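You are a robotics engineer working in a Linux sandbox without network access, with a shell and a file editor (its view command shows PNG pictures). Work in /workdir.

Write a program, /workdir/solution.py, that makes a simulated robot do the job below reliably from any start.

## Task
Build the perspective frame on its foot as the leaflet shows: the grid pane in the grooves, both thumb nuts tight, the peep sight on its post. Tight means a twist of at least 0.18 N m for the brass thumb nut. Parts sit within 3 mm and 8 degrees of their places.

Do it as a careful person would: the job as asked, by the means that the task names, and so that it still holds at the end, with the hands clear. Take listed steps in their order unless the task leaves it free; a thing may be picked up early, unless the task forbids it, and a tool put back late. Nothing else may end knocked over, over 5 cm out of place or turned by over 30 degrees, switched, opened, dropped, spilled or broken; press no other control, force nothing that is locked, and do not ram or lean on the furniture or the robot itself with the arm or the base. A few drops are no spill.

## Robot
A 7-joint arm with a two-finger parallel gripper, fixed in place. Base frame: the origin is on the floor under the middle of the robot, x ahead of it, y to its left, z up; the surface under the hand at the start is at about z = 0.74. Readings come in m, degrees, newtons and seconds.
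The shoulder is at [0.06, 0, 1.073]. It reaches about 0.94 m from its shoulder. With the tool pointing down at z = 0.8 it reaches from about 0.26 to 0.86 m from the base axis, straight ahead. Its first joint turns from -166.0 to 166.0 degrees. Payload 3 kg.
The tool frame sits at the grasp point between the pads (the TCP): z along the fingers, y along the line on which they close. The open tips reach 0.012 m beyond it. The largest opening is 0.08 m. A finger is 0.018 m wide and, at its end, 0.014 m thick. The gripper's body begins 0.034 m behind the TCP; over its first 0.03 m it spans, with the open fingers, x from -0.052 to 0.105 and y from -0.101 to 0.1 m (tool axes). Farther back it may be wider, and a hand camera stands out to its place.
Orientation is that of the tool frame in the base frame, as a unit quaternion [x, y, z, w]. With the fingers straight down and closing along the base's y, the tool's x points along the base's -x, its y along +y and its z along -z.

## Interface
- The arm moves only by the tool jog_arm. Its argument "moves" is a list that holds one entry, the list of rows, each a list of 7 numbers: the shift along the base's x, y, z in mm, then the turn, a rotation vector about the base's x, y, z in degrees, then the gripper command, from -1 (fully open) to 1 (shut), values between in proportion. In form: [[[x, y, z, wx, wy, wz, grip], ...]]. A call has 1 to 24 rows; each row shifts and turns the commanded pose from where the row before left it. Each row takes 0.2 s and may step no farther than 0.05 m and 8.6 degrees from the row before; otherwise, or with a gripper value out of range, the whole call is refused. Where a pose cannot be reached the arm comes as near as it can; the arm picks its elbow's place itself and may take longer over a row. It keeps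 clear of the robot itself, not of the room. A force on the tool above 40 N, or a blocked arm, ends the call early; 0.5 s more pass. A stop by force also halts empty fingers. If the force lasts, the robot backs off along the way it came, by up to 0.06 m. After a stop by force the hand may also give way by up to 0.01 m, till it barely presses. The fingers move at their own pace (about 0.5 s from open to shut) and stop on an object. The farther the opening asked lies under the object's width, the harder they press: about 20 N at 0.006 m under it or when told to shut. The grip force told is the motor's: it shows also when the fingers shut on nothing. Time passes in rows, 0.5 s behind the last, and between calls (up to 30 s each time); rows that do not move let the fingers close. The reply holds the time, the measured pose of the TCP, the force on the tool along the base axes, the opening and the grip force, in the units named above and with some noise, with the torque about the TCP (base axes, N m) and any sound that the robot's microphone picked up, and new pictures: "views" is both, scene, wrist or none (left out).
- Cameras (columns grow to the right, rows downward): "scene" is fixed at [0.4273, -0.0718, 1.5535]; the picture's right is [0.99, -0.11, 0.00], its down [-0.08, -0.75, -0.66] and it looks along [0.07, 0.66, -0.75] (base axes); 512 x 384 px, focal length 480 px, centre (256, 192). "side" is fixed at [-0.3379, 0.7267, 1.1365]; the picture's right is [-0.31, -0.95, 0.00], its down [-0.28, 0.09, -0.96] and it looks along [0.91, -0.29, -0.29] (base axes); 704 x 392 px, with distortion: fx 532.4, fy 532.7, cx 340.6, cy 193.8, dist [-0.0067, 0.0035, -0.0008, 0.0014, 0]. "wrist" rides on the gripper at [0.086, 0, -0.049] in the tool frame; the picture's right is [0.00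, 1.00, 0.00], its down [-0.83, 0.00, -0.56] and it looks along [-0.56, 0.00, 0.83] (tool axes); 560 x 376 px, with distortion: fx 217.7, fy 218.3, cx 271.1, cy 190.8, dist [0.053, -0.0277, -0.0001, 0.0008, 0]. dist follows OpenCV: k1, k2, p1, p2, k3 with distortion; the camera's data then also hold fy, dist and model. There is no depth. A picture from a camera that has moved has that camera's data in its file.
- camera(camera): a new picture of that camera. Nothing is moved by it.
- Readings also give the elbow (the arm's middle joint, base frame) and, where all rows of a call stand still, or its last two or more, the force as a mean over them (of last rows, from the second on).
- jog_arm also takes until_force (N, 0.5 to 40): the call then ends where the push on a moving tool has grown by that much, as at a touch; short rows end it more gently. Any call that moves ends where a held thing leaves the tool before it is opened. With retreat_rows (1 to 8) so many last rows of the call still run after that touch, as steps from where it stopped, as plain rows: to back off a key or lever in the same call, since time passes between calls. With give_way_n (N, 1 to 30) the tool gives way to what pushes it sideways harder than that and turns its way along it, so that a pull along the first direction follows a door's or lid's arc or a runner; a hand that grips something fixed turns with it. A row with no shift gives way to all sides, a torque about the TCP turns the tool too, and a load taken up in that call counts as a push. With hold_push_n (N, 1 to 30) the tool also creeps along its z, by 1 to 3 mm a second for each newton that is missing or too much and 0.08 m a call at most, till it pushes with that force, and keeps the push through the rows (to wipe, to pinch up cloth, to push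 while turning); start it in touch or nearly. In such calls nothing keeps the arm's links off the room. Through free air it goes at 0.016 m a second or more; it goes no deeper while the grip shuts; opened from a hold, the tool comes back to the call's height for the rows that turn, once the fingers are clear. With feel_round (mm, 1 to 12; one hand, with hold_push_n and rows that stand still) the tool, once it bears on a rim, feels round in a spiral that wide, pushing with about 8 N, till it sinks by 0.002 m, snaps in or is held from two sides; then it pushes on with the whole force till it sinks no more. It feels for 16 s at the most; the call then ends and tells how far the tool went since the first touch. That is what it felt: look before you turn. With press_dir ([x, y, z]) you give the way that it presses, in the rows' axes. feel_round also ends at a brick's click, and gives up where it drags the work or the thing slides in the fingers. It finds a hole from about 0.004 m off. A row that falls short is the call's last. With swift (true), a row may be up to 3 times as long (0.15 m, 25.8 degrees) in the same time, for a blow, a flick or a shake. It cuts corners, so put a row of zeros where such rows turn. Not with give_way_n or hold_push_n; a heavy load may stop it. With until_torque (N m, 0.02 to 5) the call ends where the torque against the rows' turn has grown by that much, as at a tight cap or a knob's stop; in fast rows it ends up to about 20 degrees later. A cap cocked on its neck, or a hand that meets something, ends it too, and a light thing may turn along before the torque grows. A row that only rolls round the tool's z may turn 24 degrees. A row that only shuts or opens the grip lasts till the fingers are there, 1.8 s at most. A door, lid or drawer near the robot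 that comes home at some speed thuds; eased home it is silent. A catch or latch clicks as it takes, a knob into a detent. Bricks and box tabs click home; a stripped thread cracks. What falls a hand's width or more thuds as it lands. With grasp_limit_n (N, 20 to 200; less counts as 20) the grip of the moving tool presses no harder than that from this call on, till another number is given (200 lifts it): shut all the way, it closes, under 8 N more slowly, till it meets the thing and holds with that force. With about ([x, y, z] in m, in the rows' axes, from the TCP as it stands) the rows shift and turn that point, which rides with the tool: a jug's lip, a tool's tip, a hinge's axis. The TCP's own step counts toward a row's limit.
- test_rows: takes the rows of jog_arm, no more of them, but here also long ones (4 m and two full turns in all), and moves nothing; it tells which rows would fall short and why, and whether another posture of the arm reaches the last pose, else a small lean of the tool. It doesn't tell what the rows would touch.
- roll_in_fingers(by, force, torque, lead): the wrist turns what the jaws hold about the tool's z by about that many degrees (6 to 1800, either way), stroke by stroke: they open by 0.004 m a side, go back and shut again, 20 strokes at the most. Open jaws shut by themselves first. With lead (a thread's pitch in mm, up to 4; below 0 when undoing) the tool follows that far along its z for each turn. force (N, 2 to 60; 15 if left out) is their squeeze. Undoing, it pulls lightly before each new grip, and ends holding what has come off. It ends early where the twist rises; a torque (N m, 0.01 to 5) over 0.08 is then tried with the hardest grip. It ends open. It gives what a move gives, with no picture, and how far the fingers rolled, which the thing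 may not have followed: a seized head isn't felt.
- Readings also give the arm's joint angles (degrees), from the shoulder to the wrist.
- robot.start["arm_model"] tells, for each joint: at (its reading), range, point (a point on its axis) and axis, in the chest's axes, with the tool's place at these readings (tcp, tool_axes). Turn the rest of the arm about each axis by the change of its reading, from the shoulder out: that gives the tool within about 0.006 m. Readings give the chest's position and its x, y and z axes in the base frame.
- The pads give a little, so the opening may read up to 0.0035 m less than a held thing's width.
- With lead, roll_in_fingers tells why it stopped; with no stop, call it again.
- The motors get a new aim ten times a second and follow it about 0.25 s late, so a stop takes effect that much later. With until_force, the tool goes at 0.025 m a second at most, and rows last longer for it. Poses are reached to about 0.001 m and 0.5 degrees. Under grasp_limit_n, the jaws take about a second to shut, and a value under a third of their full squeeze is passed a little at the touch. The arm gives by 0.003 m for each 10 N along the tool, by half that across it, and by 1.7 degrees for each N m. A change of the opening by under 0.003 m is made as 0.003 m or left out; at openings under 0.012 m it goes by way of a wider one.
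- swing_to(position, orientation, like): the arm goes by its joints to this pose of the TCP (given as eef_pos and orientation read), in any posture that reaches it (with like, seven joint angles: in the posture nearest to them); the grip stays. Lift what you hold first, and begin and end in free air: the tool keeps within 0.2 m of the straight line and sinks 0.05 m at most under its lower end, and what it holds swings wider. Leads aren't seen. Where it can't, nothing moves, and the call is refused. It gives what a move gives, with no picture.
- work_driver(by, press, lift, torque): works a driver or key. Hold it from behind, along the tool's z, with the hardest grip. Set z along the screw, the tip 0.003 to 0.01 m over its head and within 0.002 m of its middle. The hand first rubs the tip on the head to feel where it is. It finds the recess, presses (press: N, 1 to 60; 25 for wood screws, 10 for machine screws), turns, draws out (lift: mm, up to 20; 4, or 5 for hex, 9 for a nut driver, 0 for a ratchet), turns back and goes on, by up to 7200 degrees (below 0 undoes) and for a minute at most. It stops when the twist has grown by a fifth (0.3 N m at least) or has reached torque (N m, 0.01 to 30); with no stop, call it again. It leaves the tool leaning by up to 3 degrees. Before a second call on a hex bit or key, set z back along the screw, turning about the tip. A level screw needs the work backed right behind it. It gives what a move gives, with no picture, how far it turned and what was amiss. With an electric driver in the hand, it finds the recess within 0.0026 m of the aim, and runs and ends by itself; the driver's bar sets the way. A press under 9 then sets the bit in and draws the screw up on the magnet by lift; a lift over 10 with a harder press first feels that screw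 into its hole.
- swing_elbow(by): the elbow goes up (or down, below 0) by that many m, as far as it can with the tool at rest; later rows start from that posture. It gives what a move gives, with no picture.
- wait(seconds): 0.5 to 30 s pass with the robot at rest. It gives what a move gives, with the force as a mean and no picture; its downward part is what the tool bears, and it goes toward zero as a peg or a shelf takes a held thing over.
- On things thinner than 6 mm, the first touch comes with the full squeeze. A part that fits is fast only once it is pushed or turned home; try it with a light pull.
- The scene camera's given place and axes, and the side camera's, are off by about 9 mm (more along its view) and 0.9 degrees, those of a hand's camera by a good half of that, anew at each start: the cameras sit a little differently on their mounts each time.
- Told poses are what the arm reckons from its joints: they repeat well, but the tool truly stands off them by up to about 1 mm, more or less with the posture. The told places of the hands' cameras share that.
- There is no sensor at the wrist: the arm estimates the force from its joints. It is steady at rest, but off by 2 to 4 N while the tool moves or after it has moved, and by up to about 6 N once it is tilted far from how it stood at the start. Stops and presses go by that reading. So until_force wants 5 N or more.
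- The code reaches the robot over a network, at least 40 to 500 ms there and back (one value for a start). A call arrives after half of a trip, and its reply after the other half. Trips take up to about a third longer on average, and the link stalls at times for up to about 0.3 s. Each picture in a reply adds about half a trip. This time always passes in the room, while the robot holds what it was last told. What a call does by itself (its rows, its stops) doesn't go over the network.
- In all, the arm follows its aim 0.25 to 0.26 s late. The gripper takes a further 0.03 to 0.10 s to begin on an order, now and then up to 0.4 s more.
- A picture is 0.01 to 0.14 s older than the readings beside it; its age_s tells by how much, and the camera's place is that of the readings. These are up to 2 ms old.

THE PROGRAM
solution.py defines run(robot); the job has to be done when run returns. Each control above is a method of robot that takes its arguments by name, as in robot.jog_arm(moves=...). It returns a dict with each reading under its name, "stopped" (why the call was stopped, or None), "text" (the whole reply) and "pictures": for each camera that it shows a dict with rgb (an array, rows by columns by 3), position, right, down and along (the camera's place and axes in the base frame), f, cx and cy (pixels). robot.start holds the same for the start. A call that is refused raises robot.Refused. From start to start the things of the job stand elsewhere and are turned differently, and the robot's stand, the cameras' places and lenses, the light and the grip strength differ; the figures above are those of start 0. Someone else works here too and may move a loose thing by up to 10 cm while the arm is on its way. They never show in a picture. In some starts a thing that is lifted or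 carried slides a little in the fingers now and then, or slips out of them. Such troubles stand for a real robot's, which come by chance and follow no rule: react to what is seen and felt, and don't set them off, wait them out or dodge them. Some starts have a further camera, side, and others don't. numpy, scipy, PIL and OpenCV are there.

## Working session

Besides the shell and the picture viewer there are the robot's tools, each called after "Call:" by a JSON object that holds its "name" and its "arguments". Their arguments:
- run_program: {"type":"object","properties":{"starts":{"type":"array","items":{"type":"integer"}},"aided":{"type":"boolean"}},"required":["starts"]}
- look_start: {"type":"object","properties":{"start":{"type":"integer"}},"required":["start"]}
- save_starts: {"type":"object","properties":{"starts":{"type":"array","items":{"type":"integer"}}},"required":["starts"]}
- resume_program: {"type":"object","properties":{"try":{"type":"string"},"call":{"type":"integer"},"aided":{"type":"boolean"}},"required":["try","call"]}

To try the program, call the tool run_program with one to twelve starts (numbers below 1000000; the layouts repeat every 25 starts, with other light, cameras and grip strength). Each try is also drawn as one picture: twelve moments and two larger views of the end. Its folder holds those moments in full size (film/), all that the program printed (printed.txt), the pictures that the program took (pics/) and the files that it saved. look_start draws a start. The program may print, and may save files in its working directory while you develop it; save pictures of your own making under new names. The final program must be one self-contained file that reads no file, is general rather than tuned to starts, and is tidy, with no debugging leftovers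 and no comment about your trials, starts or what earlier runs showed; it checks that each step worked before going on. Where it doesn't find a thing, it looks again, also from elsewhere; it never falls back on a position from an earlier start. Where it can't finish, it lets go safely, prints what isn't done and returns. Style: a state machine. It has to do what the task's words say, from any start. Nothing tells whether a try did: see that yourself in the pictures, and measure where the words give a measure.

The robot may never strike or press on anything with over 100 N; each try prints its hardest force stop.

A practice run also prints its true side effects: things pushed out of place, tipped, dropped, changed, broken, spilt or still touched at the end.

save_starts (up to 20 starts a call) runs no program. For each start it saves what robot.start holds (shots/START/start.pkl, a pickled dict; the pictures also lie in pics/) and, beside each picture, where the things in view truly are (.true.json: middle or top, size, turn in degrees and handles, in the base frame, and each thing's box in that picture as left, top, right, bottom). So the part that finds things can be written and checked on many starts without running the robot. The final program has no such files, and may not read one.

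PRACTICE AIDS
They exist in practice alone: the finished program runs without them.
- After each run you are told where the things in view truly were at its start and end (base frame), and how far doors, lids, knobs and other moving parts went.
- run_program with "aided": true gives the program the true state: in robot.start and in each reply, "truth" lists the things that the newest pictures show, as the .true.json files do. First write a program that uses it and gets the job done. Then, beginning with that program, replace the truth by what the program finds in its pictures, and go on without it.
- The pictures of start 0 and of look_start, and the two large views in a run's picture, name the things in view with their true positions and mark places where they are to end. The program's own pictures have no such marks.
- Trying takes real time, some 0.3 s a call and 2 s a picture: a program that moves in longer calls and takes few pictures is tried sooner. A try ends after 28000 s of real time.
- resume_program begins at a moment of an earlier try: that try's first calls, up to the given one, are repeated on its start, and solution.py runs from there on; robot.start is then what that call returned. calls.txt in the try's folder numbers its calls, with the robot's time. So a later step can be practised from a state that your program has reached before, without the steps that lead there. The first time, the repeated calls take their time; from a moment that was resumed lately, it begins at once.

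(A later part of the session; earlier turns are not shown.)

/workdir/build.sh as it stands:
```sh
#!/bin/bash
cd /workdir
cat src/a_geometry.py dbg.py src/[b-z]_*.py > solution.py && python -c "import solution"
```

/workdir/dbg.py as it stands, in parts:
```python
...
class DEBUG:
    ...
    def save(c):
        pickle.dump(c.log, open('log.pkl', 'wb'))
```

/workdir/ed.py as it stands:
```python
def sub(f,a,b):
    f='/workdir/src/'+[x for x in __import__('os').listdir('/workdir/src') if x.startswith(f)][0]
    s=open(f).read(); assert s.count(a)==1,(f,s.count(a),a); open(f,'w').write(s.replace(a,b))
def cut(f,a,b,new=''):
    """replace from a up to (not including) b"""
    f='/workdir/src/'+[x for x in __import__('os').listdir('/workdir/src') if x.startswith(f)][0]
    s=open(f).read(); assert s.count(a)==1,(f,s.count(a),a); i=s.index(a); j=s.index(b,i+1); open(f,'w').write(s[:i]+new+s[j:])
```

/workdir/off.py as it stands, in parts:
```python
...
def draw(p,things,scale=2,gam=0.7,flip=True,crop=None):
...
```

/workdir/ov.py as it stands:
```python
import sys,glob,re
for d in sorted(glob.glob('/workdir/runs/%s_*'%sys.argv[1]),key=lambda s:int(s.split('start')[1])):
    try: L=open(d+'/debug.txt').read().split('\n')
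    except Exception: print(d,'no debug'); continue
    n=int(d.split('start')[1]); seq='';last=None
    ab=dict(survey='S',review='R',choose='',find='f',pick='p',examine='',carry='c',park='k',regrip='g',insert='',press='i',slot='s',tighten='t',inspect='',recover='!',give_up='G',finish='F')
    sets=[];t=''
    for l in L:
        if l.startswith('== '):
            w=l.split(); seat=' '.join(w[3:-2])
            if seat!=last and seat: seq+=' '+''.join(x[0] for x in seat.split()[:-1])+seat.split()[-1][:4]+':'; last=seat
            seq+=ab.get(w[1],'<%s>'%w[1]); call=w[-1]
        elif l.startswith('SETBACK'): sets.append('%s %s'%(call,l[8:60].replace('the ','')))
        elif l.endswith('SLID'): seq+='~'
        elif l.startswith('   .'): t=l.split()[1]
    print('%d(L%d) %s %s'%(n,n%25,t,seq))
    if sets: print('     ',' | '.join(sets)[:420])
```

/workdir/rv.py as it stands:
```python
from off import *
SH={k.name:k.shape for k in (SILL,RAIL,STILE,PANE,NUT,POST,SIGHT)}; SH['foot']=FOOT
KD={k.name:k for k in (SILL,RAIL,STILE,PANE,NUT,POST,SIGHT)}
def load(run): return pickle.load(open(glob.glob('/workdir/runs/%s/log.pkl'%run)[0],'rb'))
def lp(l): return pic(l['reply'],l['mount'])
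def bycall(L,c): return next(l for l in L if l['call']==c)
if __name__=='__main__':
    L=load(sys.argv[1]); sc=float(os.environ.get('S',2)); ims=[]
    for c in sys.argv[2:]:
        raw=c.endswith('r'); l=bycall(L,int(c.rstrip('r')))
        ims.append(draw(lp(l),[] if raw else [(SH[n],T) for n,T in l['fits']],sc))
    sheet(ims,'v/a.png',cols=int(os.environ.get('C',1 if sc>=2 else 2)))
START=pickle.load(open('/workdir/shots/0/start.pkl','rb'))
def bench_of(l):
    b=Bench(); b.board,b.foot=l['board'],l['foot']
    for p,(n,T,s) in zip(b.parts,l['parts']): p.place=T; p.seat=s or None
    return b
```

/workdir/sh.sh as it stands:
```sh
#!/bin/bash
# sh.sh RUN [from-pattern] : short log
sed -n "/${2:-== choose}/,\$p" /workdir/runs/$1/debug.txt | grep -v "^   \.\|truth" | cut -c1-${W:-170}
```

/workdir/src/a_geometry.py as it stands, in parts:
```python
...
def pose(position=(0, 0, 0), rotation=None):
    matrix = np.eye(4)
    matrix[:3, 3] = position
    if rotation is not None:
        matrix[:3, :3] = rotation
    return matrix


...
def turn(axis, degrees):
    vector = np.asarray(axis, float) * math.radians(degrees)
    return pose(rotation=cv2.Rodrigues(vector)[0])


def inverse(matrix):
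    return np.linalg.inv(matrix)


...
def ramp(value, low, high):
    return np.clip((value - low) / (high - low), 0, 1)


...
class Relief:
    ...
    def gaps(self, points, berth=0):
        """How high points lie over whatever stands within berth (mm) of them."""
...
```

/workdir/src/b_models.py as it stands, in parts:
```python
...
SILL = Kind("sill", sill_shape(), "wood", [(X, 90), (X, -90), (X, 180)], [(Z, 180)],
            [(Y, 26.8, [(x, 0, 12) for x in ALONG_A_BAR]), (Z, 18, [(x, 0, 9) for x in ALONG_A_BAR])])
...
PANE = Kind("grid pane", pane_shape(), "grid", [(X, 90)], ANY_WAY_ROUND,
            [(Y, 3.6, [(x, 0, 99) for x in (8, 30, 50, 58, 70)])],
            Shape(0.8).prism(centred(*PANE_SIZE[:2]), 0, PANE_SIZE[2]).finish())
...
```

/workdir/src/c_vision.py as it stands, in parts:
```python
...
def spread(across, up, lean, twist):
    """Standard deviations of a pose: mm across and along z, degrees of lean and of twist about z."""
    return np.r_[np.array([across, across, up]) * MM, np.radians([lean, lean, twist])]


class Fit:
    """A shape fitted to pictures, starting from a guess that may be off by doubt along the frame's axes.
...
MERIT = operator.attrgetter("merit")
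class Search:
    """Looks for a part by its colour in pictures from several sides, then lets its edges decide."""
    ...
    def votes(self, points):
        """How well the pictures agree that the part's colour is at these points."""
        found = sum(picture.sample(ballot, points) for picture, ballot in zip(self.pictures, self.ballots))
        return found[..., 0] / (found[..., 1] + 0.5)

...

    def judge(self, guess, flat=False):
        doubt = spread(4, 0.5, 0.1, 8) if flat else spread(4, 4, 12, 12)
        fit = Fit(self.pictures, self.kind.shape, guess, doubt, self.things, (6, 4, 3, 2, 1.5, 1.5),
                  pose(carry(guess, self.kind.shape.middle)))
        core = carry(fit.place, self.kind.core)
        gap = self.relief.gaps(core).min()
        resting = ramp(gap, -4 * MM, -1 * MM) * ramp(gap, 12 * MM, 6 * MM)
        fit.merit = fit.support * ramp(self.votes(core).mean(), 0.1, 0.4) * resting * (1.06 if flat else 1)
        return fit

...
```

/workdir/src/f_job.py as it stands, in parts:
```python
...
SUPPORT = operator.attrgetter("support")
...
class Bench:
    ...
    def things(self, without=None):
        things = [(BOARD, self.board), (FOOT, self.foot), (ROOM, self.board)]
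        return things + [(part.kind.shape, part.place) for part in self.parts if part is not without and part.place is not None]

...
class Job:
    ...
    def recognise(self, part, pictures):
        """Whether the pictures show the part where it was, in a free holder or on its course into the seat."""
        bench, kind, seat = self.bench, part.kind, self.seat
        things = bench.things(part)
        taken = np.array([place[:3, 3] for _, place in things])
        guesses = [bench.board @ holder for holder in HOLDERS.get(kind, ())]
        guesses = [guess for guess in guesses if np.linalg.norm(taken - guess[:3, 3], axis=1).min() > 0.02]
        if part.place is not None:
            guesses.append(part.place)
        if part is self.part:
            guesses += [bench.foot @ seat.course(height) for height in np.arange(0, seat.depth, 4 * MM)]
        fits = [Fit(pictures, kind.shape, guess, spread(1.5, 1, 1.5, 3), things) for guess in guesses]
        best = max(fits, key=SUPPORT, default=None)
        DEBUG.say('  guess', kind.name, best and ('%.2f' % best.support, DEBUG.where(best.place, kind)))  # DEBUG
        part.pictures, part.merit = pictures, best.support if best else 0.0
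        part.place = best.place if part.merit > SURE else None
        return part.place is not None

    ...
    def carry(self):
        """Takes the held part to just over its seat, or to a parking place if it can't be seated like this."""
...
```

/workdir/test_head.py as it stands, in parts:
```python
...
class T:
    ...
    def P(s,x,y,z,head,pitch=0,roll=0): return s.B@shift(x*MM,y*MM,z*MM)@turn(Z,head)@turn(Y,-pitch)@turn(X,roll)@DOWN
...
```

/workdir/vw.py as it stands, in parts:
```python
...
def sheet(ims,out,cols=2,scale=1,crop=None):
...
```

Call:
{"name": "run_program", "arguments": {"starts": [200,201,202,203,205,206], "aided": true}}

```text
start 200: the program crashed; ended at 83 s after 27 calls; force stops 0; side effects: pf sill is still touched; picture: runs/019_start200/film.png
truly, at the start (base frame, m): lipped sill middle [0.378, 0.675, 0.761], turned 45.0 degrees; head rail middle [0.332, 0.721, 0.758], turned 45.0 degrees; grooved stile middle [0.249, 0.734, 0.807], turned -45.0 degrees; grooved stile middle [0.32, 0.804, 0.807], turned -45.0 degrees; grid pane middle [0.732, 0.449, 0.81], turned -45.0 degrees; sight post middle [0.64, 0.414, 0.791], turned -45.0 degrees; peep sight middle [0.418, 0.343, 0.746], turned 133.0 degrees; brass thumb nut middle [0.668, 0.352, 0.759], turned 158.0 degrees; brass thumb nut middle [0.656, 0.281, 0.759], turned 149.0 degrees
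truly, at the end (base frame, m): lipped sill middle [0.378, 0.674, 0.806], turned 45.0 degrees; head rail middle [0.332, 0.721, 0.758], turned 45.0 degrees; grooved stile middle [0.249, 0.734, 0.807], turned -45.0 degrees; grooved stile middle [0.32, 0.804, 0.807], turned -45.0 degrees; grid pane middle [0.732, 0.449, 0.81], turned -45.0 degrees; sight post middle [0.64, 0.414, 0.791], turned -45.0 degrees; peep sight middle [0.418, 0.343, 0.746], turned 133.0 degrees; brass thumb nut middle [0.668, 0.352, 0.759], turned 158.0 degrees; brass thumb nut middle [0.656, 0.281, 0.759], turned 149.0 degrees; frame foot middle [0.499, 0.555, 0.835], turned -45.0 degrees; frame parts board middle [0.499, 0.555, 0.757], turned -45.0 degrees; perspective frame leaflet middle [0.691, 0.748, 0.873], turned -45.0 degrees
Traceback (most recent call last):
  File "solution.py", line 1999, in run
    job.run()  # DEBUG
    ~~~~~~~^^
  File "solution.py", line 1516, in run
    state = state()
  File "solution.py", line 1824, in examine
    self.measure_hold(self.look())
    ~~~~~~~~~~~~~~~~~^^^^^^^^^^^^^
  File "solution.py", line 1691, in measure_hold
    DEBUG.say('  hold %.2f' % steady.support, DEBUG.step(offset(tool, steady.place @ self.grasp)), 'slid %.2f' % slid.support, DEBUG.step(offset(tool, slid.place @ self.grasp)), 'SLID' * moved)  # DEBUG
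                                                                                                                                                                                  ~~~~~~~^~~~~~~
TypeError: can't multiply sequence by non-int of type 'numpy.bool'

start 201: the program crashed; ended at 79 s after 27 calls; force stops 0; side effects: pf sill is still touched; picture: runs/019_start201/film.png
truly, at the start (base frame, m): lipped sill middle [0.378, 0.691, 0.761], turned -148.0 degrees; head rail middle [0.162, 0.715, 0.746], turned -135.0 degrees; grooved stile middle [0.249, 0.734, 0.807], turned -45.0 degrees; grooved stile middle [0.32, 0.804, 0.807], turned -45.0 degrees; grid pane middle [0.732, 0.449, 0.81], turned -45.0 degrees; sight post middle [0.64, 0.414, 0.791], turned -45.0 degrees; peep sight middle [0.747, 0.333, 0.774], turned -68.0 degrees; brass thumb nut middle [0.595, 0.323, 0.759], turned 22.0 degrees; brass thumb nut middle [0.664, 0.227, 0.753], turned -24.0 degrees
truly, at the end (base frame, m): lipped sill middle [0.378, 0.691, 0.806], turned -148.0 degrees; head rail middle [0.162, 0.715, 0.746], turned -135.0 degrees; grooved stile middle [0.249, 0.734, 0.807], turned -45.0 degrees; grooved stile middle [0.32, 0.804, 0.807], turned -45.0 degrees; grid pane middle [0.732, 0.449, 0.81], turned -45.0 degrees; sight post middle [0.64, 0.414, 0.791], turned -45.0 degrees; peep sight middle [0.747, 0.333, 0.774], turned -68.0 degrees; brass thumb nut middle [0.595, 0.323, 0.759], turned 22.0 degrees; brass thumb nut middle [0.664, 0.227, 0.753], turned -24.0 degrees; frame foot middle [0.499, 0.555, 0.835], turned -45.0 degrees; frame parts board middle [0.499, 0.555, 0.757], turned -45.0 degrees; perspective frame leaflet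 middle [0.675, 0.76, 0.873], turned -45.0 degrees
Traceback (most recent call last):
  File "solution.py", line 1999, in run
    job.run()  # DEBUG
    ~~~~~~~^^
  File "solution.py", line 1516, in run
    state = state()
  File "solution.py", line 1824, in examine
    self.measure_hold(self.look())
    ~~~~~~~~~~~~~~~~~^^^^^^^^^^^^^
  File "solution.py", line 1691, in measure_hold
    DEBUG.say('  hold %.2f' % steady.support, DEBUG.step(offset(tool, steady.place @ self.grasp)), 'slid %.2f' % slid.support, DEBUG.step(offset(tool, slid.place @ self.grasp)), 'SLID' * moved)  # DEBUG
                                                                                                                                                                                  ~~~~~~~^~~~~~~
TypeError: can't multiply sequence by non-int of type 'numpy.bool'

start 202: the program crashed; ended at 119 s after 43 calls; force stops 0; side effects: pf sill is still touched; picture: runs/019_start202/film.png
truly, at the start (base frame, m): lipped sill middle [0.378, 0.675, 0.761], turned 45.0 degrees; head rail middle [0.262, 0.556, 0.754], turned 141.0 degrees; grooved stile middle [0.249, 0.734, 0.807], turned -45.0 degrees; grooved stile middle [0.32, 0.804, 0.807], turned -45.0 degrees; grid pane middle [0.732, 0.449, 0.81], turned -45.0 degrees; sight post middle [0.64, 0.414, 0.791], turned -45.0 degrees; peep sight middle [0.549, 0.243, 0.746], turned -67.0 degrees; brass thumb nut middle [0.537, 0.341, 0.759], turned -127.0 degrees; brass thumb nut middle [0.721, 0.4, 0.759], turned -120.0 degrees
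truly, at the end (base frame, m): lipped sill middle [0.321, 0.747, 0.886], turned 32.0 degrees; head rail middle [0.262, 0.556, 0.754], turned 141.0 degrees; grooved stile middle [0.249, 0.733, 0.807], turned -56.0 degrees; grooved stile middle [0.32, 0.804, 0.807], turned -45.0 degrees; grid pane middle [0.732, 0.449, 0.81], turned -45.0 degrees; sight post middle [0.64, 0.414, 0.791], turned -45.0 degrees; peep sight middle [0.549, 0.243, 0.746], turned -67.0 degrees; brass thumb nut middle [0.537, 0.341, 0.759], turned -127.0 degrees; brass thumb nut middle [0.721, 0.4, 0.759], turned -120.0 degrees; frame foot middle [0.499, 0.555, 0.835], turned -45.0 degrees; frame parts board middle [0.499, 0.555, 0.757], turned -45.0 degrees
Traceback (most recent call last):
  File "solution.py", line 1999, in run
    job.run()  # DEBUG
    ~~~~~~~^^
  File "solution.py", line 1516, in run
    state = state()
  File "solution.py", line 1824, in examine
    self.measure_hold(self.look())
    ~~~~~~~~~~~~~~~~~^^^^^^^^^^^^^
  File "solution.py", line 1691, in measure_hold
    DEBUG.say('  hold %.2f' % steady.support, DEBUG.step(offset(tool, steady.place @ self.grasp)), 'slid %.2f' % slid.support, DEBUG.step(offset(tool, slid.place @ self.grasp)), 'SLID' * moved)  # DEBUG
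                                                                                                                                                                                  ~~~~~~~^~~~~~~
TypeError: can't multiply sequence by non-int of type 'numpy.bool'

start 203: the program crashed; ended at 80 s after 27 calls; force stops 0; side effects: pf sill is still touched; picture: runs/019_start203/film.png
truly, at the start (base frame, m): lipped sill middle [0.449, 0.605, 0.761], turned 45.0 degrees; head rail middle [0.403, 0.651, 0.758], turned 45.0 degrees; grooved stile middle [0.32, 0.663, 0.807], turned -45.0 degrees; grooved stile middle [0.391, 0.734, 0.807], turned -45.0 degrees; grid pane middle [0.803, 0.378, 0.81], turned -45.0 degrees; sight post middle [0.711, 0.343, 0.791], turned -45.0 degrees; peep sight middle [0.551, 0.303, 0.774], turned -32.0 degrees; brass thumb nut middle [0.746, 0.167, 0.75], turned -168.0 degrees; brass thumb nut middle [0.635, 0.305, 0.759], turned -47.0 degrees; frame foot middle [0.569, 0.484, 0.835], turned -45.0 degrees; frame parts board middle [0.569, 0.484, 0.757], turned -45.0 degrees
truly, at the end (base frame, m): lipped sill middle [0.449, 0.604, 0.806], turned 45.0 degrees; head rail middle [0.403, 0.651, 0.758], turned 45.0 degrees; grooved stile middle [0.32, 0.663, 0.807], turned -45.0 degrees; grooved stile middle [0.391, 0.734, 0.807], turned -45.0 degrees; grid pane middle [0.803, 0.378, 0.81], turned -45.0 degrees; sight post middle [0.711, 0.343, 0.791], turned -45.0 degrees; peep sight middle [0.551, 0.303, 0.774], turned -32.0 degrees; brass thumb nut middle [0.746, 0.167, 0.75], turned -168.0 degrees; brass thumb nut middle [0.635, 0.305, 0.759], turned -47.0 degrees; frame foot middle [0.569, 0.484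, 0.835], turned -45.0 degrees; frame parts board middle [0.569, 0.484, 0.757], turned -45.0 degrees; perspective frame leaflet middle [0.77, 0.67, 0.873], turned -45.0 degrees
Traceback (most recent call last):
  File "solution.py", line 1999, in run
    job.run()  # DEBUG
    ~~~~~~~^^
  File "solution.py", line 1516, in run
    state = state()
  File "solution.py", line 1824, in examine
    self.measure_hold(self.look())
    ~~~~~~~~~~~~~~~~~^^^^^^^^^^^^^
  File "solution.py", line 1691, in measure_hold
    DEBUG.say('  hold %.2f' % steady.support, DEBUG.step(offset(tool, steady.place @ self.grasp)), 'slid %.2f' % slid.support, DEBUG.step(offset(tool, slid.place @ self.grasp)), 'SLID' * moved)  # DEBUG
                                                                                                                                                                                  ~~~~~~~^~~~~~~
TypeError: can't multiply sequence by non-int of type 'numpy.bool'

start 205: the program crashed; ended at 77 s after 27 calls; force stops 0; side effects: pf sill is still touched; picture: runs/019_start205/film.png
truly, at the start (base frame, m): lipped sill middle [0.378, 0.675, 0.761], turned 45.0 degrees; head rail middle [0.253, 0.562, 0.749], turned 135.0 degrees; grooved stile middle [0.249, 0.734, 0.807], turned -45.0 degrees; grooved stile middle [0.32, 0.804, 0.807], turned -45.0 degrees; grid pane middle [0.732, 0.449, 0.81], turned -45.0 degrees; sight post middle [0.64, 0.414, 0.791], turned -45.0 degrees; peep sight middle [0.605, 0.288, 0.774], turned -112.0 degrees; brass thumb nut middle [0.483, 0.368, 0.759], turned 37.0 degrees; brass thumb nut middle [0.667, 0.231, 0.753], turned -77.0 degrees
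truly, at the end (base frame, m): lipped sill middle [0.378, 0.675, 0.806], turned 45.0 degrees; head rail middle [0.253, 0.562, 0.749], turned 135.0 degrees; grooved stile middle [0.249, 0.734, 0.807], turned -45.0 degrees; grooved stile middle [0.32, 0.804, 0.807], turned -45.0 degrees; grid pane middle [0.732, 0.449, 0.81], turned -45.0 degrees; sight post middle [0.64, 0.414, 0.791], turned -45.0 degrees; peep sight middle [0.605, 0.288, 0.774], turned -112.0 degrees; brass thumb nut middle [0.483, 0.368, 0.759], turned 37.0 degrees; brass thumb nut middle [0.667, 0.231, 0.753], turned -77.0 degrees; frame foot middle [0.499, 0.555, 0.835], turned -45.0 degrees; frame parts board middle [0.499, 0.555, 0.757], turned -45.0 degrees; perspective frame leaflet middle [0.686, 0.742, 0.873], turned -45.0 degrees
Traceback (most recent call last):
  File "solution.py", line 1999, in run
    job.run()  # DEBUG
    ~~~~~~~^^
  File "solution.py", line 1516, in run
    state = state()
  File "solution.py", line 1824, in examine
    self.measure_hold(self.look())
    ~~~~~~~~~~~~~~~~~^^^^^^^^^^^^^
  File "solution.py", line 1691, in measure_hold
    DEBUG.say('  hold %.2f' % steady.support, DEBUG.step(offset(tool, steady.place @ self.grasp)), 'slid %.2f' % slid.support, DEBUG.step(offset(tool, slid.place @ self.grasp)), 'SLID' * moved)  # DEBUG
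                                                                                                                                                                                  ~~~~~~~^~~~~~~
TypeError: can't multiply sequence by non-int of type 'numpy.bool'

start 206: the program crashed; ended at 77 s after 27 calls; force stops 0; side effects: pf sill is still touched; picture: runs/019_start206/film.png
truly, at the start (base frame, m): lipped sill middle [0.449, 0.605, 0.761], turned 45.0 degrees; head rail middle [0.403, 0.651, 0.758], turned 45.0 degrees; grooved stile middle [0.32, 0.663, 0.807], turned -45.0 degrees; grooved stile middle [0.391, 0.734, 0.807], turned -45.0 degrees; grid pane middle [0.803, 0.378, 0.81], turned -45.0 degrees; sight post middle [0.711, 0.343, 0.791], turned -45.0 degrees; peep sight middle [0.738, 0.192, 0.774], turned -85.0 degrees; brass thumb nut middle [0.763, 0.235, 0.759], turned -175.0 degrees; brass thumb nut middle [0.55, 0.318, 0.759], turned -22.0 degrees; frame foot middle [0.569, 0.484, 0.835], turned -45.0 degrees; frame parts board middle [0.569, 0.484, 0.757], turned -45.0 degrees
truly, at the end (base frame, m): lipped sill middle [0.449, 0.604, 0.806], turned 45.0 degrees; head rail middle [0.403, 0.651, 0.758], turned 45.0 degrees; grooved stile middle [0.32, 0.663, 0.807], turned -45.0 degrees; grooved stile middle [0.391, 0.734, 0.807], turned -45.0 degrees; grid pane middle [0.803, 0.378, 0.81], turned -45.0 degrees; sight post middle [0.711, 0.343, 0.791], turned -45.0 degrees; peep sight middle [0.738, 0.192, 0.774], turned -85.0 degrees; brass thumb nut middle [0.763, 0.235, 0.759], turned -175.0 degrees; brass thumb nut middle [0.55, 0.318, 0.759], turned -22.0 degrees; frame foot middle [0.569, 0.484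, 0.835], turned -45.0 degrees; frame parts board middle [0.569, 0.484, 0.757], turned -45.0 degrees; perspective frame leaflet middle [0.749, 0.684, 0.873], turned -45.0 degrees
Traceback (most recent call last):
  File "solution.py", line 1999, in run
    job.run()  # DEBUG
    ~~~~~~~^^
  File "solution.py", line 1516, in run
    state = state()
  File "solution.py", line 1824, in examine
    self.measure_hold(self.look())
    ~~~~~~~~~~~~~~~~~^^^^^^^^^^^^^
  File "solution.py", line 1691, in measure_hold
    DEBUG.say('  hold %.2f' % steady.support, DEBUG.step(offset(tool, steady.place @ self.grasp)), 'slid %.2f' % slid.support, DEBUG.step(offset(tool, slid.place @ self.grasp)), 'SLID' * moved)  # DEBUG
                                                                                                                                                                                  ~~~~~~~^~~~~~~
TypeError: can't multiply sequence by non-int of type 'numpy.bool'
```

```bash
cd /workdir && sed -i "s/'SLID' \* moved/'SLID' * bool(moved)/" src/f_job.py && ./build.sh && grep -v "truth" runs/019_start202/debug.txt | sed -n '/== choose/,$p' | cut -c1-190 | head -60
```

```text
== choose None call 18
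== pick the sill call 18
  picking 1.4 (-169.8,-28.4,27.8) z[-0. -0. -1.] x90 grasp [28.5 -0.  15. ] 0.0268 0.045 
   .19 t63 [152.7 -89.5 241. ] F [ 0.1  1.6 -2.1] T [-0.18 -0.09  0.09] op 45.0 0 q [ 39  17   0 110   0  53  73]  
   .20 t69 [-169.8  -28.5  143.1] F [ 0.4  1.2 -1.2] T [-0.01 -0.2   0.19] op 45.0 0 q [  65   42    0   84    0   54 -159]  
   .21 t70 [-170.4  -28.3   72.3] F [ 2.6 -0.6 -0.2] T [0.15 0.13 0.12] op 45.0 0 q [  65   49    1   83   -1   48 -159]  
   .22 t71 [-170.2  -28.3   72.3] F [ 2.8 -0.1  1. ] T [0.11 0.16 0.13] op 45.0 0 q [  65   49    1   83   -1   48 -159]  
  refit 0.60 0.01 [0.01 0.01 0.05 | -0.00 0.06 -0.01] [0.02 0.29 0.01 | -0.00 -0.00 0.05]
== find the sill call 22
   .23 t72 [-169.5  -29.2  142.6] F [ 2.5 -0.4 -0.5] T [0.08 0.21 0.02] op 45.0 0 q [  65   42    0   84    0   54 -159]  
   .24 t79 [-175.7   -6.3  191.2] F [4.2 2.8 0.3] T [-0.12  0.25  0.08] op 45.0 0 q [68 42 -2 78 -4 58 68]  
   .25 t80 [-176.    -6.1  121.6] F [1.2 1.3 0.5] T [-0.05  0.06  0.12] op 45.0 0 q [68 48 -2 79 -4 52 69]  
   .26 t81 [-175.9   -6.4  121.1] F [ 0.3  1.  -1.4] T [-0.04  0.04  0.12] op 80.0 0 q [68 48 -2 79 -4 52 69]  
   .27 t82 [-175.9   -6.5  121.1] F [ 0.1  1.  -1.4] T [-0.04  0.03  0.12] op 80.0 0 q [68 48 -2 79 -4 52 69]  
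   .28 t86 [-160.6    0.8  191.1] F [ 1.  -0.1 -0.3] T [ 0.21 -0.01  0.07] op 80.0 0 q [ 62  43   1  75   5  61 -79]  
   .29 t87 [-161.1    1.4  122. ] F [-0.1  1.5  0.2] T [-0.03 -0.16  0.02] op 80.0 0 q [ 62  49   2  76   4  54 -80]  
   .30 t88 [-161.     1.1  121.6] F [ 0.6 -0.9 -1.1] T [ 0.22 -0.11  0.06] op 80.0 0 q [ 62  49   2  76   4  54 -80]  
   .31 t89 [-160.9    0.9  151. ] F [ 2.4  0.3 -1.2] T [-0.08  0.22  0.11] op 80.0 0 q [ 62  46   2  77   4  56 -79]  
   .32 t92 [-168.6    8.3  191.1] F [-0.4 -1.3 -1.4] T [ 0.07 -0.13  0.07] op 80.0 0 q [  62   50    4   62   -1   72 -155]  
   .33 t92 [-168.8    8.9  122.1] F [0.6 1.6 0.3] T [-0.06 -0.04  0.02] op 80.0 0 q [  61   55    4   64   -2   66 -155]  
   .34 t93 [-168.8    8.7  121.6] F [1.3 1.1 0.6] T [0.01 0.01 0.06] op 80.0 0 q [  61   55    4   64   -2   66 -155]  
  guess sill ('0.42', '(0.1,60.3,141.8) z[0. 0. 1.] x-0')
  search sill ('0.75', '(-261.5,10.4,21.4) z[0. 0. 1.] x77')
== choose the sill call 34
== pick the sill call 34
  picking 14.2 (-283.2,-84.7,30.3) z[ 0.06  0.25 -0.97] x77 grasp [-97.55   0.    17.8 ] 0.0268 0.045 
   .35 t104 [-168.8    8.7  121.6] F [1.1 1.  0.6] T [ 0.01 -0.    0.07] op 45.0 0 q [  61   55    4   64   -2   66 -155]  
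   .36 t106 [-283.   -85.4  195.3] F [ 0.8  0.4 -0.2] T [0.04 0.19 0.03] op 45.0 0 q [  78   33   -1   95  -15   42 -125]  
   .37 t107 [-283.2  -84.3   75.7] F [ 1.4 -0.6 -0.3] T [0.05 0.06 0.06] op 45.0 0 q [  79   45   -3   94  -16   32 -122]  
   .38 t108 [-283.   -84.8   75.3] F [ 1.7  1.  -0.6] T [-0.04  0.12  0.08] op 45.0 0 q [  79   45   -3   94  -16   32 -122]  
  refit 0.66 0.75 [-0.14 -0.28 0.48 | -0.06 -0.02 0.04] [-0.36 -0.27 -0.35 | 0.00 -0.00 0.02]
   .39 t109 [-282.9  -85.5   56. ] F [ 1.1 -0.1  1.1] T [0.01 0.08 0.03] op 45.0 0 q [  79   47   -3   94  -17   30 -121]  
   .40 t111 [-282.7  -85.7   29.9] F [ 2.1 -0.6  0.5] T [0.04 0.11 0.19] op 45.0 0 q [  79   50   -3   92  -18   28 -120]  
   .41 t112 [-282.7  -85.7   30. ] F [ 2.3 -0.4  0.3] T [0.06 0.17 0.15] op 26.5 24 q [  79   50   -3   92  -18   28 -120]  
  opening 26.5
   .42 t118 [-282.7  -85.8  154.9] F [1.3 1.6 0.1] T [-0.2   0.04 -0.04] op 26.5 24 q [  78   36   -1   96  -16   39 -123]  
== examine the sill call 42
   .43 t119 [-282.7  -85.6  155.2] F [1.2 1.8 0.3] T [-0.22  0.05 -0.04] op 26.5 24 q [  78   36   -1   96  -16   39 -123]  
```

```bash
cd /workdir && grep "truth" runs/019_start202/debug.txt | tail -8; S=1.2 python rv.py 019_start202 38 43r
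```

```text
      truth grid pane [240.4  90.   70.7] yaw 0 tilt 0
      truth sight post [200.    0.2  51.7] yaw 0 tilt 0
      truth peep sight [ 256.5 -185.     6.6] yaw -22 tilt 99
      truth brass thumb nut [ 178.8 -124.2   19.6] yaw -82 tilt 0
      truth brass thumb nut [267.2  47.6  19.7] yaw -75 tilt 0
      truth frame foot [ 0.6  0.3 95.7] yaw 0 tilt 0
      truth perspective frame leaflet [ 39.7 272.5 133.8] yaw -1 tilt 0
      truth lipped sill [-261.    10.3  146.8] yaw 77 tilt 0
```

View /workdir/v/a.png

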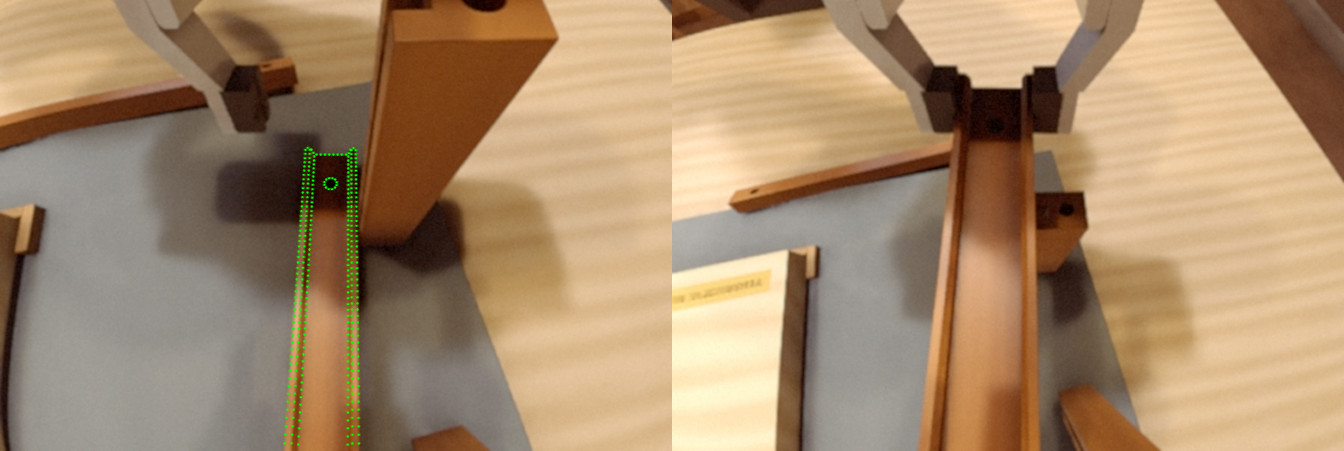

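```bash
cd /workdir && python - <<'EOF'
from ed import *
sub('c','''    def judge(self, guess, flat=False):''','''    def coloured(self, place):
        """Whether the part's colour shows at this place, from 0 to 1."""
        return 1.0 if self.kind is PANE else ramp(self.votes(carry(place, self.kind.core)).mean(), 0.1, 0.4)

    def expected(self, guesses):
        """The best fit close to one of these places, or None."""
        fits = [Fit(self.pictures, self.kind.shape, guess, spread(1.5, 1, 1.5, 3), self.things)
                for guess in guesses if self.coloured(guess) > 0]
        for fit in fits:
            fit.merit = fit.support * self.coloured(fit.place)
        return max(fits, key=MERIT, default=None)

    def judge(self, guess, flat=False):''')
sub('c','''        core = carry(fit.place, self.kind.core)
        gap = self.relief.gaps(core).min()
''','''        gap = self.relief.gaps(carry(fit.place, self.kind.core)).min()
''')
sub('c','fit.support * ramp(self.votes(core).mean(), 0.1, 0.4) * resting','fit.support * self.coloured(fit.place) * resting')
sub('f','''        fits = [Fit(pictures, kind.shape, guess, spread(1.5, 1, 1.5, 3), things) for guess in guesses]
        best = max(fits, key=SUPPORT, default=None)
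''','''        best = Search(pictures, kind, self.pale, things, bench.board).expected(guesses)
''')
sub('f',"best and ('%.2f' % best.support, DEBUG","best and ('%.2f %.2f' % (best.merit, best.support), DEBUG")
sub('f','pictures, best.support if best else 0.0','pictures, best.merit if best else 0.0')
EOF
./build.sh
```

```text
(no output)
```

Call:
{"name": "run_program", "arguments": {"starts": [206,202], "aided": true}}

```text
start 206: the program ran to its end; ended at 858 s after 284 calls; force stops 0; side effects: none; picture: runs/020_start206/film.png
truly, at the start (base frame, m): lipped sill middle [0.449, 0.605, 0.761], turned 45.0 degrees; head rail middle [0.403, 0.651, 0.758], turned 45.0 degrees; grooved stile middle [0.32, 0.663, 0.807], turned -45.0 degrees; grooved stile middle [0.391, 0.734, 0.807], turned -45.0 degrees; grid pane middle [0.803, 0.378, 0.81], turned -45.0 degrees; sight post middle [0.711, 0.343, 0.791], turned -45.0 degrees; peep sight middle [0.738, 0.192, 0.774], turned -85.0 degrees; brass thumb nut middle [0.763, 0.235, 0.759], turned -175.0 degrees; brass thumb nut middle [0.55, 0.318, 0.759], turned -22.0 degrees; frame foot middle [0.569, 0.484, 0.835], turned -45.0 degrees; frame parts board middle [0.569, 0.484, 0.757], turned -45.0 degrees
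truly, at the end (base frame, m): lipped sill middle [0.612, 0.527, 0.785], turned -45.0 degrees; head rail middle [0.612, 0.527, 0.904], turned -45.0 degrees; grooved stile middle [0.55, 0.589, 0.843], turned -44.0 degrees; grooved stile middle [0.673, 0.465, 0.843], turned 134.0 degrees; grid pane middle [0.612, 0.527, 0.842], turned -45.0 degrees; sight post middle [0.521, 0.436, 0.797], turned -45.0 degrees; peep sight middle [0.522, 0.436, 0.844], turned 135.0 degrees; brass thumb nut middle [0.548, 0.591, 0.917], turned -153.0 degrees; brass thumb nut middle [0.675, 0.463, 0.917], turned -56.0 degrees; frame foot middle [0.569, 0.484, 0.835], turned -45.0 degrees; frame parts board middle [0.569, 0.484, 0.757], turned -45.0 degrees; perspective frame leaflet middle [0.749, 0.684, 0.873], turned -45.0 degrees
The frame is built.

start 202: the program ran to its end; ended at 950 s after 319 calls; force stops 0; side effects: none; picture: runs/020_start202/film.png
truly, at the start (base frame, m): lipped sill middle [0.378, 0.675, 0.761], turned 45.0 degrees; head rail middle [0.262, 0.556, 0.754], turned 141.0 degrees; grooved stile middle [0.249, 0.734, 0.807], turned -45.0 degrees; grooved stile middle [0.32, 0.804, 0.807], turned -45.0 degrees; grid pane middle [0.732, 0.449, 0.81], turned -45.0 degrees; sight post middle [0.64, 0.414, 0.791], turned -45.0 degrees; peep sight middle [0.549, 0.243, 0.746], turned -67.0 degrees; brass thumb nut middle [0.537, 0.341, 0.759], turned -127.0 degrees; brass thumb nut middle [0.721, 0.4, 0.759], turned -120.0 degrees
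truly, at the end (base frame, m): lipped sill middle [0.541, 0.598, 0.785], turned -45.0 degrees; head rail middle [0.541, 0.598, 0.904], turned 135.0 degrees; grooved stile middle [0.479, 0.659, 0.843], turned -45.0 degrees; grooved stile middle [0.603, 0.536, 0.843], turned 134.0 degrees; grid pane middle [0.541, 0.598, 0.842], turned -45.0 degrees; sight post middle [0.45, 0.507, 0.797], turned -45.0 degrees; peep sight middle [0.45, 0.507, 0.844], turned 135.0 degrees; brass thumb nut middle [0.477, 0.661, 0.917], turned -144.0 degrees; brass thumb nut middle [0.604, 0.534, 0.917], turned -134.0 degrees; frame foot middle [0.498, 0.555, 0.835], turned -45.0 degrees; frame parts board middle [0.499, 0.555, 0.757], turned -45.0 degrees; perspective frame leaflet middle [0.719, 0.72, 0.873], turned -46.0 degrees
The frame is built.
```

```bash
cd /workdir; python ov.py 020
```

```text
202(L2) t950 S sill:pfpckfpckfpckfpckfpci rstil:pci lstil:pci gpane:pcs hrail:pci rtnut:pct ltnut:pct post:p~ci psigh:p~ciF
206(L6) t858 S sill:pci rstil:p~ci lstil:pci gpane:pcs hrail:pci rtnut:pct ltnut:pct post:pc~ci psigh:pkfpkfpkfpc~ciF
```

```bash
cd /workdir && W=200 ./sh.sh 020_start202 | sed -n '5,52p' | grep -v "^== choose\|guess\|opening"; echo; W=200 ./sh.sh 020_start206 "== pick the peep" | grep -v "^== choose\|opening" | head -60
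```

```text
== find the sill call 22
  search sill ('0.66', '(-244.7,-21.3,22.0) z[0. 0. 1.] x-68')
== pick the sill call 35
  picking 11.8 (-225.9,-68.1,28.0) z[-0.05  0.12 -0.99] x112 grasp [50.39  0.   14.97] 0.0268 0.045 
  refit 0.59 0.70 [-0.02 0.12 0.12 | 0.13 0.07 -0.04] [0.00 0.30 -0.45 | -0.00 -0.00 0.03]
== examine the sill call 43
  hold 0.68 [-0.05 0.26 -0.40 | 0.02 -0.10 -0.08] slid 0.69 [-0.66 0.28 -0.36 | -0.02 0.02 -0.11] 
== carry the sill call 44
== park the sill call 44
  parking True (-50.0,-82.2,52.3) z[ 0.13  0.09 -0.99] x-1 (0.0,-82.0,45.6) z[-0.  0.  1.] x180
== find the sill call 51
  search sill ('0.62', '(1.0,-82.2,45.5) z[-0.  0. -1.] x-0')
== pick the sill call 58
  picking 144.1 (1.0,-82.2,51.5) z[-0.  0. -1.] x-0 grasp [-0.  0.  3.] 0.0268 0.045 
  refit 0.64 0.81 [-0.02 -0.02 -0.00 | -0.02 0.01 -0.02] [-0.04 -0.02 0.06 | 0.00 0.00 -0.00]
== examine the sill call 65
  hold 0.83 [-0.04 0.36 -0.12 | -0.01 0.14 -0.10] slid 0.83 [-0.10 0.31 -0.41 | -0.06 0.09 -0.11] 
== carry the sill call 66
== park the sill call 66
  parking True (0.4,-24.8,51.2) z[-0.  0. -1.] x-30 (0.0,-25.0,45.6) z[-0. -0. -1.] x-30
== find the sill call 72
== pick the sill call 83
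  picking 144.1 (0.0,-25.1,51.5) z[ 0.01  0.01 -1.  ] x-30 grasp [0. 0. 3.] 0.0268 0.045 
  refit 0.60 0.74 [-0.05 0.02 -0.06 | -0.72 0.00 0.02] [-0.24 0.34 -0.05 | -0.00 0.00 0.12]
== examine the sill call 91
  hold 0.74 [0.02 0.32 -0.06 | -0.00 0.11 0.00] slid 0.74 [0.03 0.30 -0.21 | 0.01 0.03 0.02] 
== carry the sill call 92
== park the sill call 92
  parking True (0.0,-24.7,51.1) z[-0.  0. -1.] x-30 (0.0,-25.0,45.6) z[-0. -0. -1.] x-30
== find the sill call 97
== pick the sill call 108
  picking 144.1 (0.7,-24.7,51.2) z[ 0.    0.01 -1.  ] x-30 grasp [-0.  0.  3.] 0.0268 0.045 
  refit 0.54 0.72 [-0.01 0.08 -0.02 | -0.53 -0.02 0.01] [0.08 0.31 -0.08 | -0.00 0.00 0.07]
== examine the sill call 116
  hold 0.69 [-0.04 0.39 -0.13 | -0.01 0.13 -0.03] slid 0.73 [-0.18 0.34 -0.49 | -0.05 0.01 -0.02] 
== carry the sill call 117

== pick the peep sight call 191
  picking 0.6 (325.9,-88.0,42.7) z[ 0.  0. -1.] x-41 grasp [ 0.  0. 30.] 0.005 0.023 
  refit 0.75 0.65 [-0.01 0.01 0.26 | 0.01 0.00 0.52] [-0.05 -0.01 0.01 | 0.00 0.00 0.05]
== examine the peep sight call 199
  other 0.36 [-4.30 0.14 -0.07 | 0.12 -28.99 -0.04]
  hold 0.29 [-0.02 0.32 -0.08 | 0.01 -0.01 0.01] slid 0.29 [-0.21 0.29 -0.02 | 0.14 -0.34 0.07] 
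== park the peep sight call 200
  parking True (-200.3,-29.9,41.9) z[ 0.  0. -1.] x90 (-200.0,-30.0,34.0) z[-0. -0.  1.] x90
== find the peep sight call 206
  guess peep sight ('0.75 0.75', '(-200.6,-29.8,34.8) z[-0. -0.  1.] x90')
== pick the peep sight call 217
  picking 0.6 (-200.6,-29.8,42.8) z[ 0.  0. -1.] x-90 grasp [-0. -0. 30.] 0.005 0.023 
  refit 0.63 0.42 [-0.01 0.15 0.02 | 0.17 0.09 -0.56] [0.26 0.23 0.05 | -0.00 -0.00 0.42]
== examine the peep sight call 225
  other 0.26 [-5.65 0.04 1.76 | -0.27 15.57 -0.04]
  hold 0.18 [-0.02 0.29 -0.10 | 0.01 -0.04 0.00] slid 0.20 [-0.23 0.30 -0.28 | 0.09 0.74 0.01] 
== park the peep sight call 226
  parking True (-199.9,-30.3,42.0) z[ 0.  0. -1.] x-120 (-200.0,-30.0,34.0) z[-0. -0.  1.] x60
== find the peep sight call 231
  guess peep sight ('0.71 0.71', '(-200.5,-30.5,34.7) z[ 0. -0.  1.] x60')
== pick the peep sight call 241
  picking 0.6 (-200.4,-30.5,42.7) z[-0.  0. -1.] x-120 grasp [ 0. -0. 30.] 0.005 0.023 
  refit 0.63 0.43 [0.07 -0.09 0.11 | -0.22 -0.00 -0.15] [0.28 -0.01 0.09 | -0.00 0.00 -0.11]
== examine the peep sight call 249
  other 0.42 [-4.83 0.24 0.09 | -0.38 15.39 -0.01]
  hold 0.27 [-0.02 0.32 -0.05 | -0.05 -0.05 0.01] slid 0.33 [-0.49 0.29 -0.22 | -0.09 -0.12 0.01] 
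== park the peep sight call 250
  parking True (70.4,-62.0,66.7) z[ 0.  0. -1.] x-60 (70.0,-62.0,58.9) z[-0. -0.  1.] x120
== find the peep sight call 256
  guess peep sight ('0.76 0.76', '(70.2,-62.0,58.8) z[ 0. -0.  1.] x120')
== pick the peep sight call 265
  picking 0.6 (70.2,-62.0,66.8) z[-0.  0. -1.] x-60 grasp [ 0. -0. 30.] 0.005 0.023 
  refit 0.73 0.78 [-0.02 0.11 -0.06 | -0.05 0.08 -0.26] [0.02 0.28 -0.03 | -0.00 -0.00 -0.67]
== examine the peep sight call 272
  hold 0.53 [-0.07 0.29 -0.23 | -0.08 -0.19 0.00] slid 0.68 [0.27 0.31 -0.73 | -0.08 -1.41 -0.03] 
== carry the peep sight call 273
  seating 0 0.014 (0.1,-68.2,113.4) z[ 0.01  0.   -1.  ] x-0
  hold 0.56 [-0.06 0.32 -0.20 | -0.06 -0.04 0.01] slid 0.67 [0.76 0.38 -0.99 | 0.08 -2.27 0.05] SLID
  foot 0.89 75 [0.07 0.05 0.05 | 0.01 0.00 -0.01]
== carry the peep sight call 276
  seating 0 0.019 (-0.6,-68.0,112.6) z[ 0.04 -0.   -1.  ] x-0
  hold 0.65 [0.01 0.01 0.04 | 0.01 0.03 0.00] slid 0.65 [0.06 0.02 0.01 | 0.02 0.02 -0.00] 
  foot 0.90 73 [-0.10 0.20 0.03 | -0.00 0.00 0.01]
== insert the peep sight call 278
  over     [-0.29 -0.31 -0.00 | 0.05 0.02 -0.09] h 14.1 (4.6) t 848 F [0.4 1.6 1.4] 
== press the peep sight call 279
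  lowered  [-0.49 0.60 -0.00 | 0.05 0.02 -0.09] h 0.1 (-9.4) t 851 F [-0.1  0.8  1.8]  the force on the tool changed by
== inspect the peep sight call 282
  foot 0.84 90 [0.11 -0.30 -0.12 | -0.01 -0.01 0.02]
  inspect 0.80 61 [-0.28 -0.40 -0.34 | -0.10 -0.33 -0.05]
== finish the peep sight call 283
```

```bash
cd /workdir && grep "guess sill" runs/020_start202/debug.txt; python - <<'EOF'
from rv import *
L=load('020_start206'); ims=[]
for c in (200,226,273,276):
    l=bycall(L,c); p=lp(l)
    for th in ([],[(SH[n],T) for n,T in l['fits'] if n!='foot']):
        im=np.asarray(draw(p,th,3)); ims.append(im[60*3:210*3,220*3:330*3])
from PIL import Image
Image.fromarray(np.vstack([np.hstack(ims[:4]),np.hstack(ims[4:])])).save('v/a.png')
EOF
```

```text
  guess sill None
  guess sill None
  guess sill ('0.58 0.58', '(1.0,-82.3,45.7) z[0. 0. 1.] x180')
  guess sill ('0.60 0.60', '(0.1,-25.1,45.5) z[ 0.01  0.01 -1.  ] x-30')
  guess sill ('0.59 0.59', '(0.7,-24.6,45.2) z[ 0.    0.01 -1.  ] x-30')
  guess sill ('0.58 0.58', '(0.3,-24.6,45.4) z[ 0.01  0.01 -1.  ] x-30')
```

View /workdir/v/a.png

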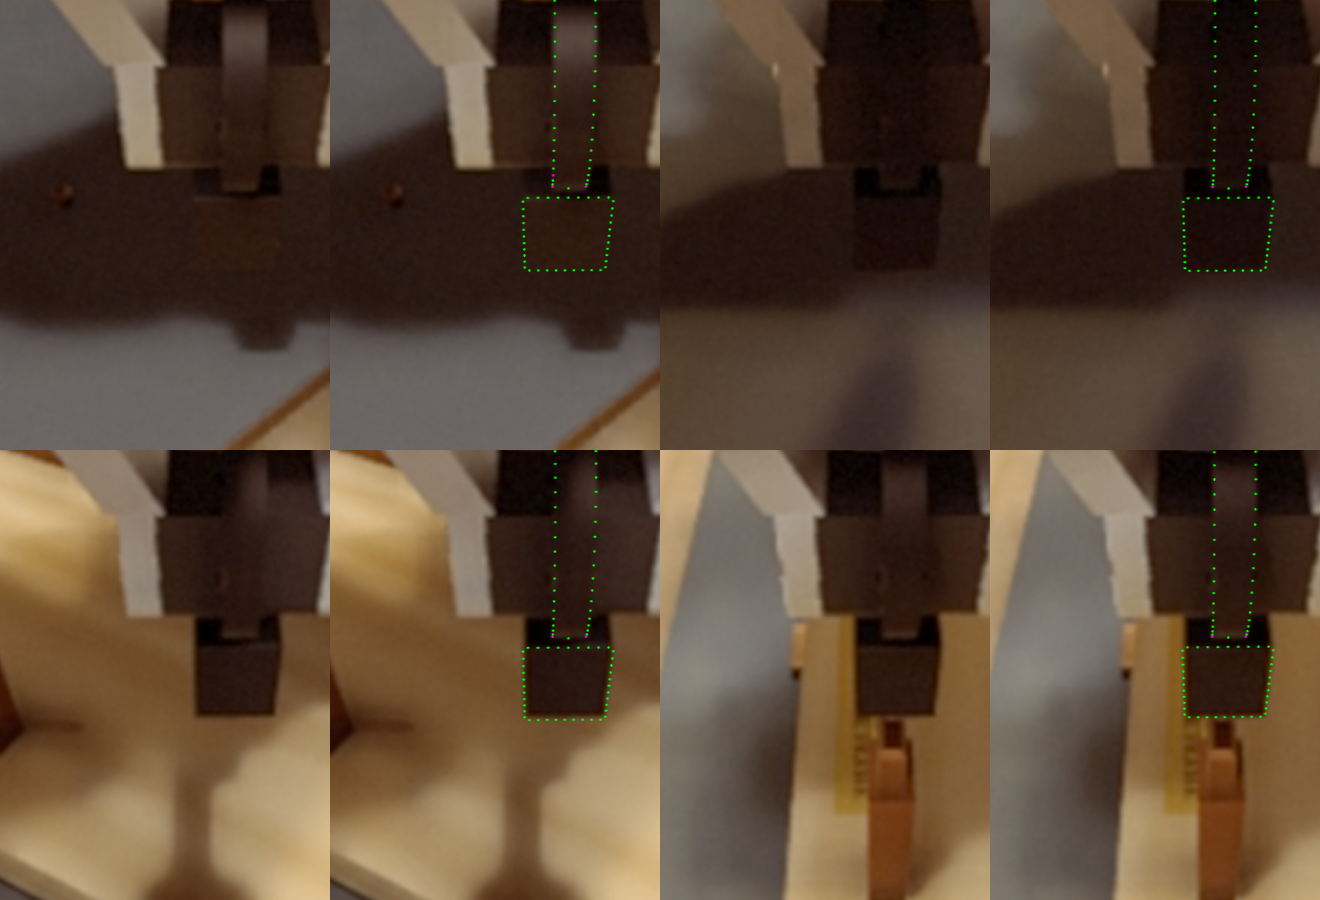

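```bash
cd /workdir && python - <<'EOF'
from rv import *
L=load('020_start202'); print([l['call'] for l in L][9:22])
ls=[l for l in L if 51<l['call']<=59]; P=[lp(l) for l in ls]; b=bench_of(ls[0])
sill=[p for p in b.parts if p.kind is SILL][0]; th=b.things(sill)
f=Fit(P,SILL.shape,sill.place,spread(1.5,1,1.5,3),th)
m=pose(SILL.shape.middle); g=Fit(P,SILL.shape,f.place@m@turn(X,180)@inverse(m),spread(1.5,1,1.5,3),th)
for x in (f,g): print(x.support,x.evidence,x.amount)
ims=[draw(P[0],[],2),draw(P[0],[(SILL.shape,f.place)],2),draw(P[1],[],2),draw(P[1],[(SILL.shape,f.place)],2)]
sheet([np.asarray(i)[100:600,200:920] for i in ims],'v/a.png',cols=2)
EOF
```

```text
[22, 27, 31, 35, 39, 44, 54, 56, 58, 61, 66, 77, 80]
0.5774119296380094 501.2732095656126 866.1379511501787
0.5897556280244931 366.9834949216633 620.2636588495975
```

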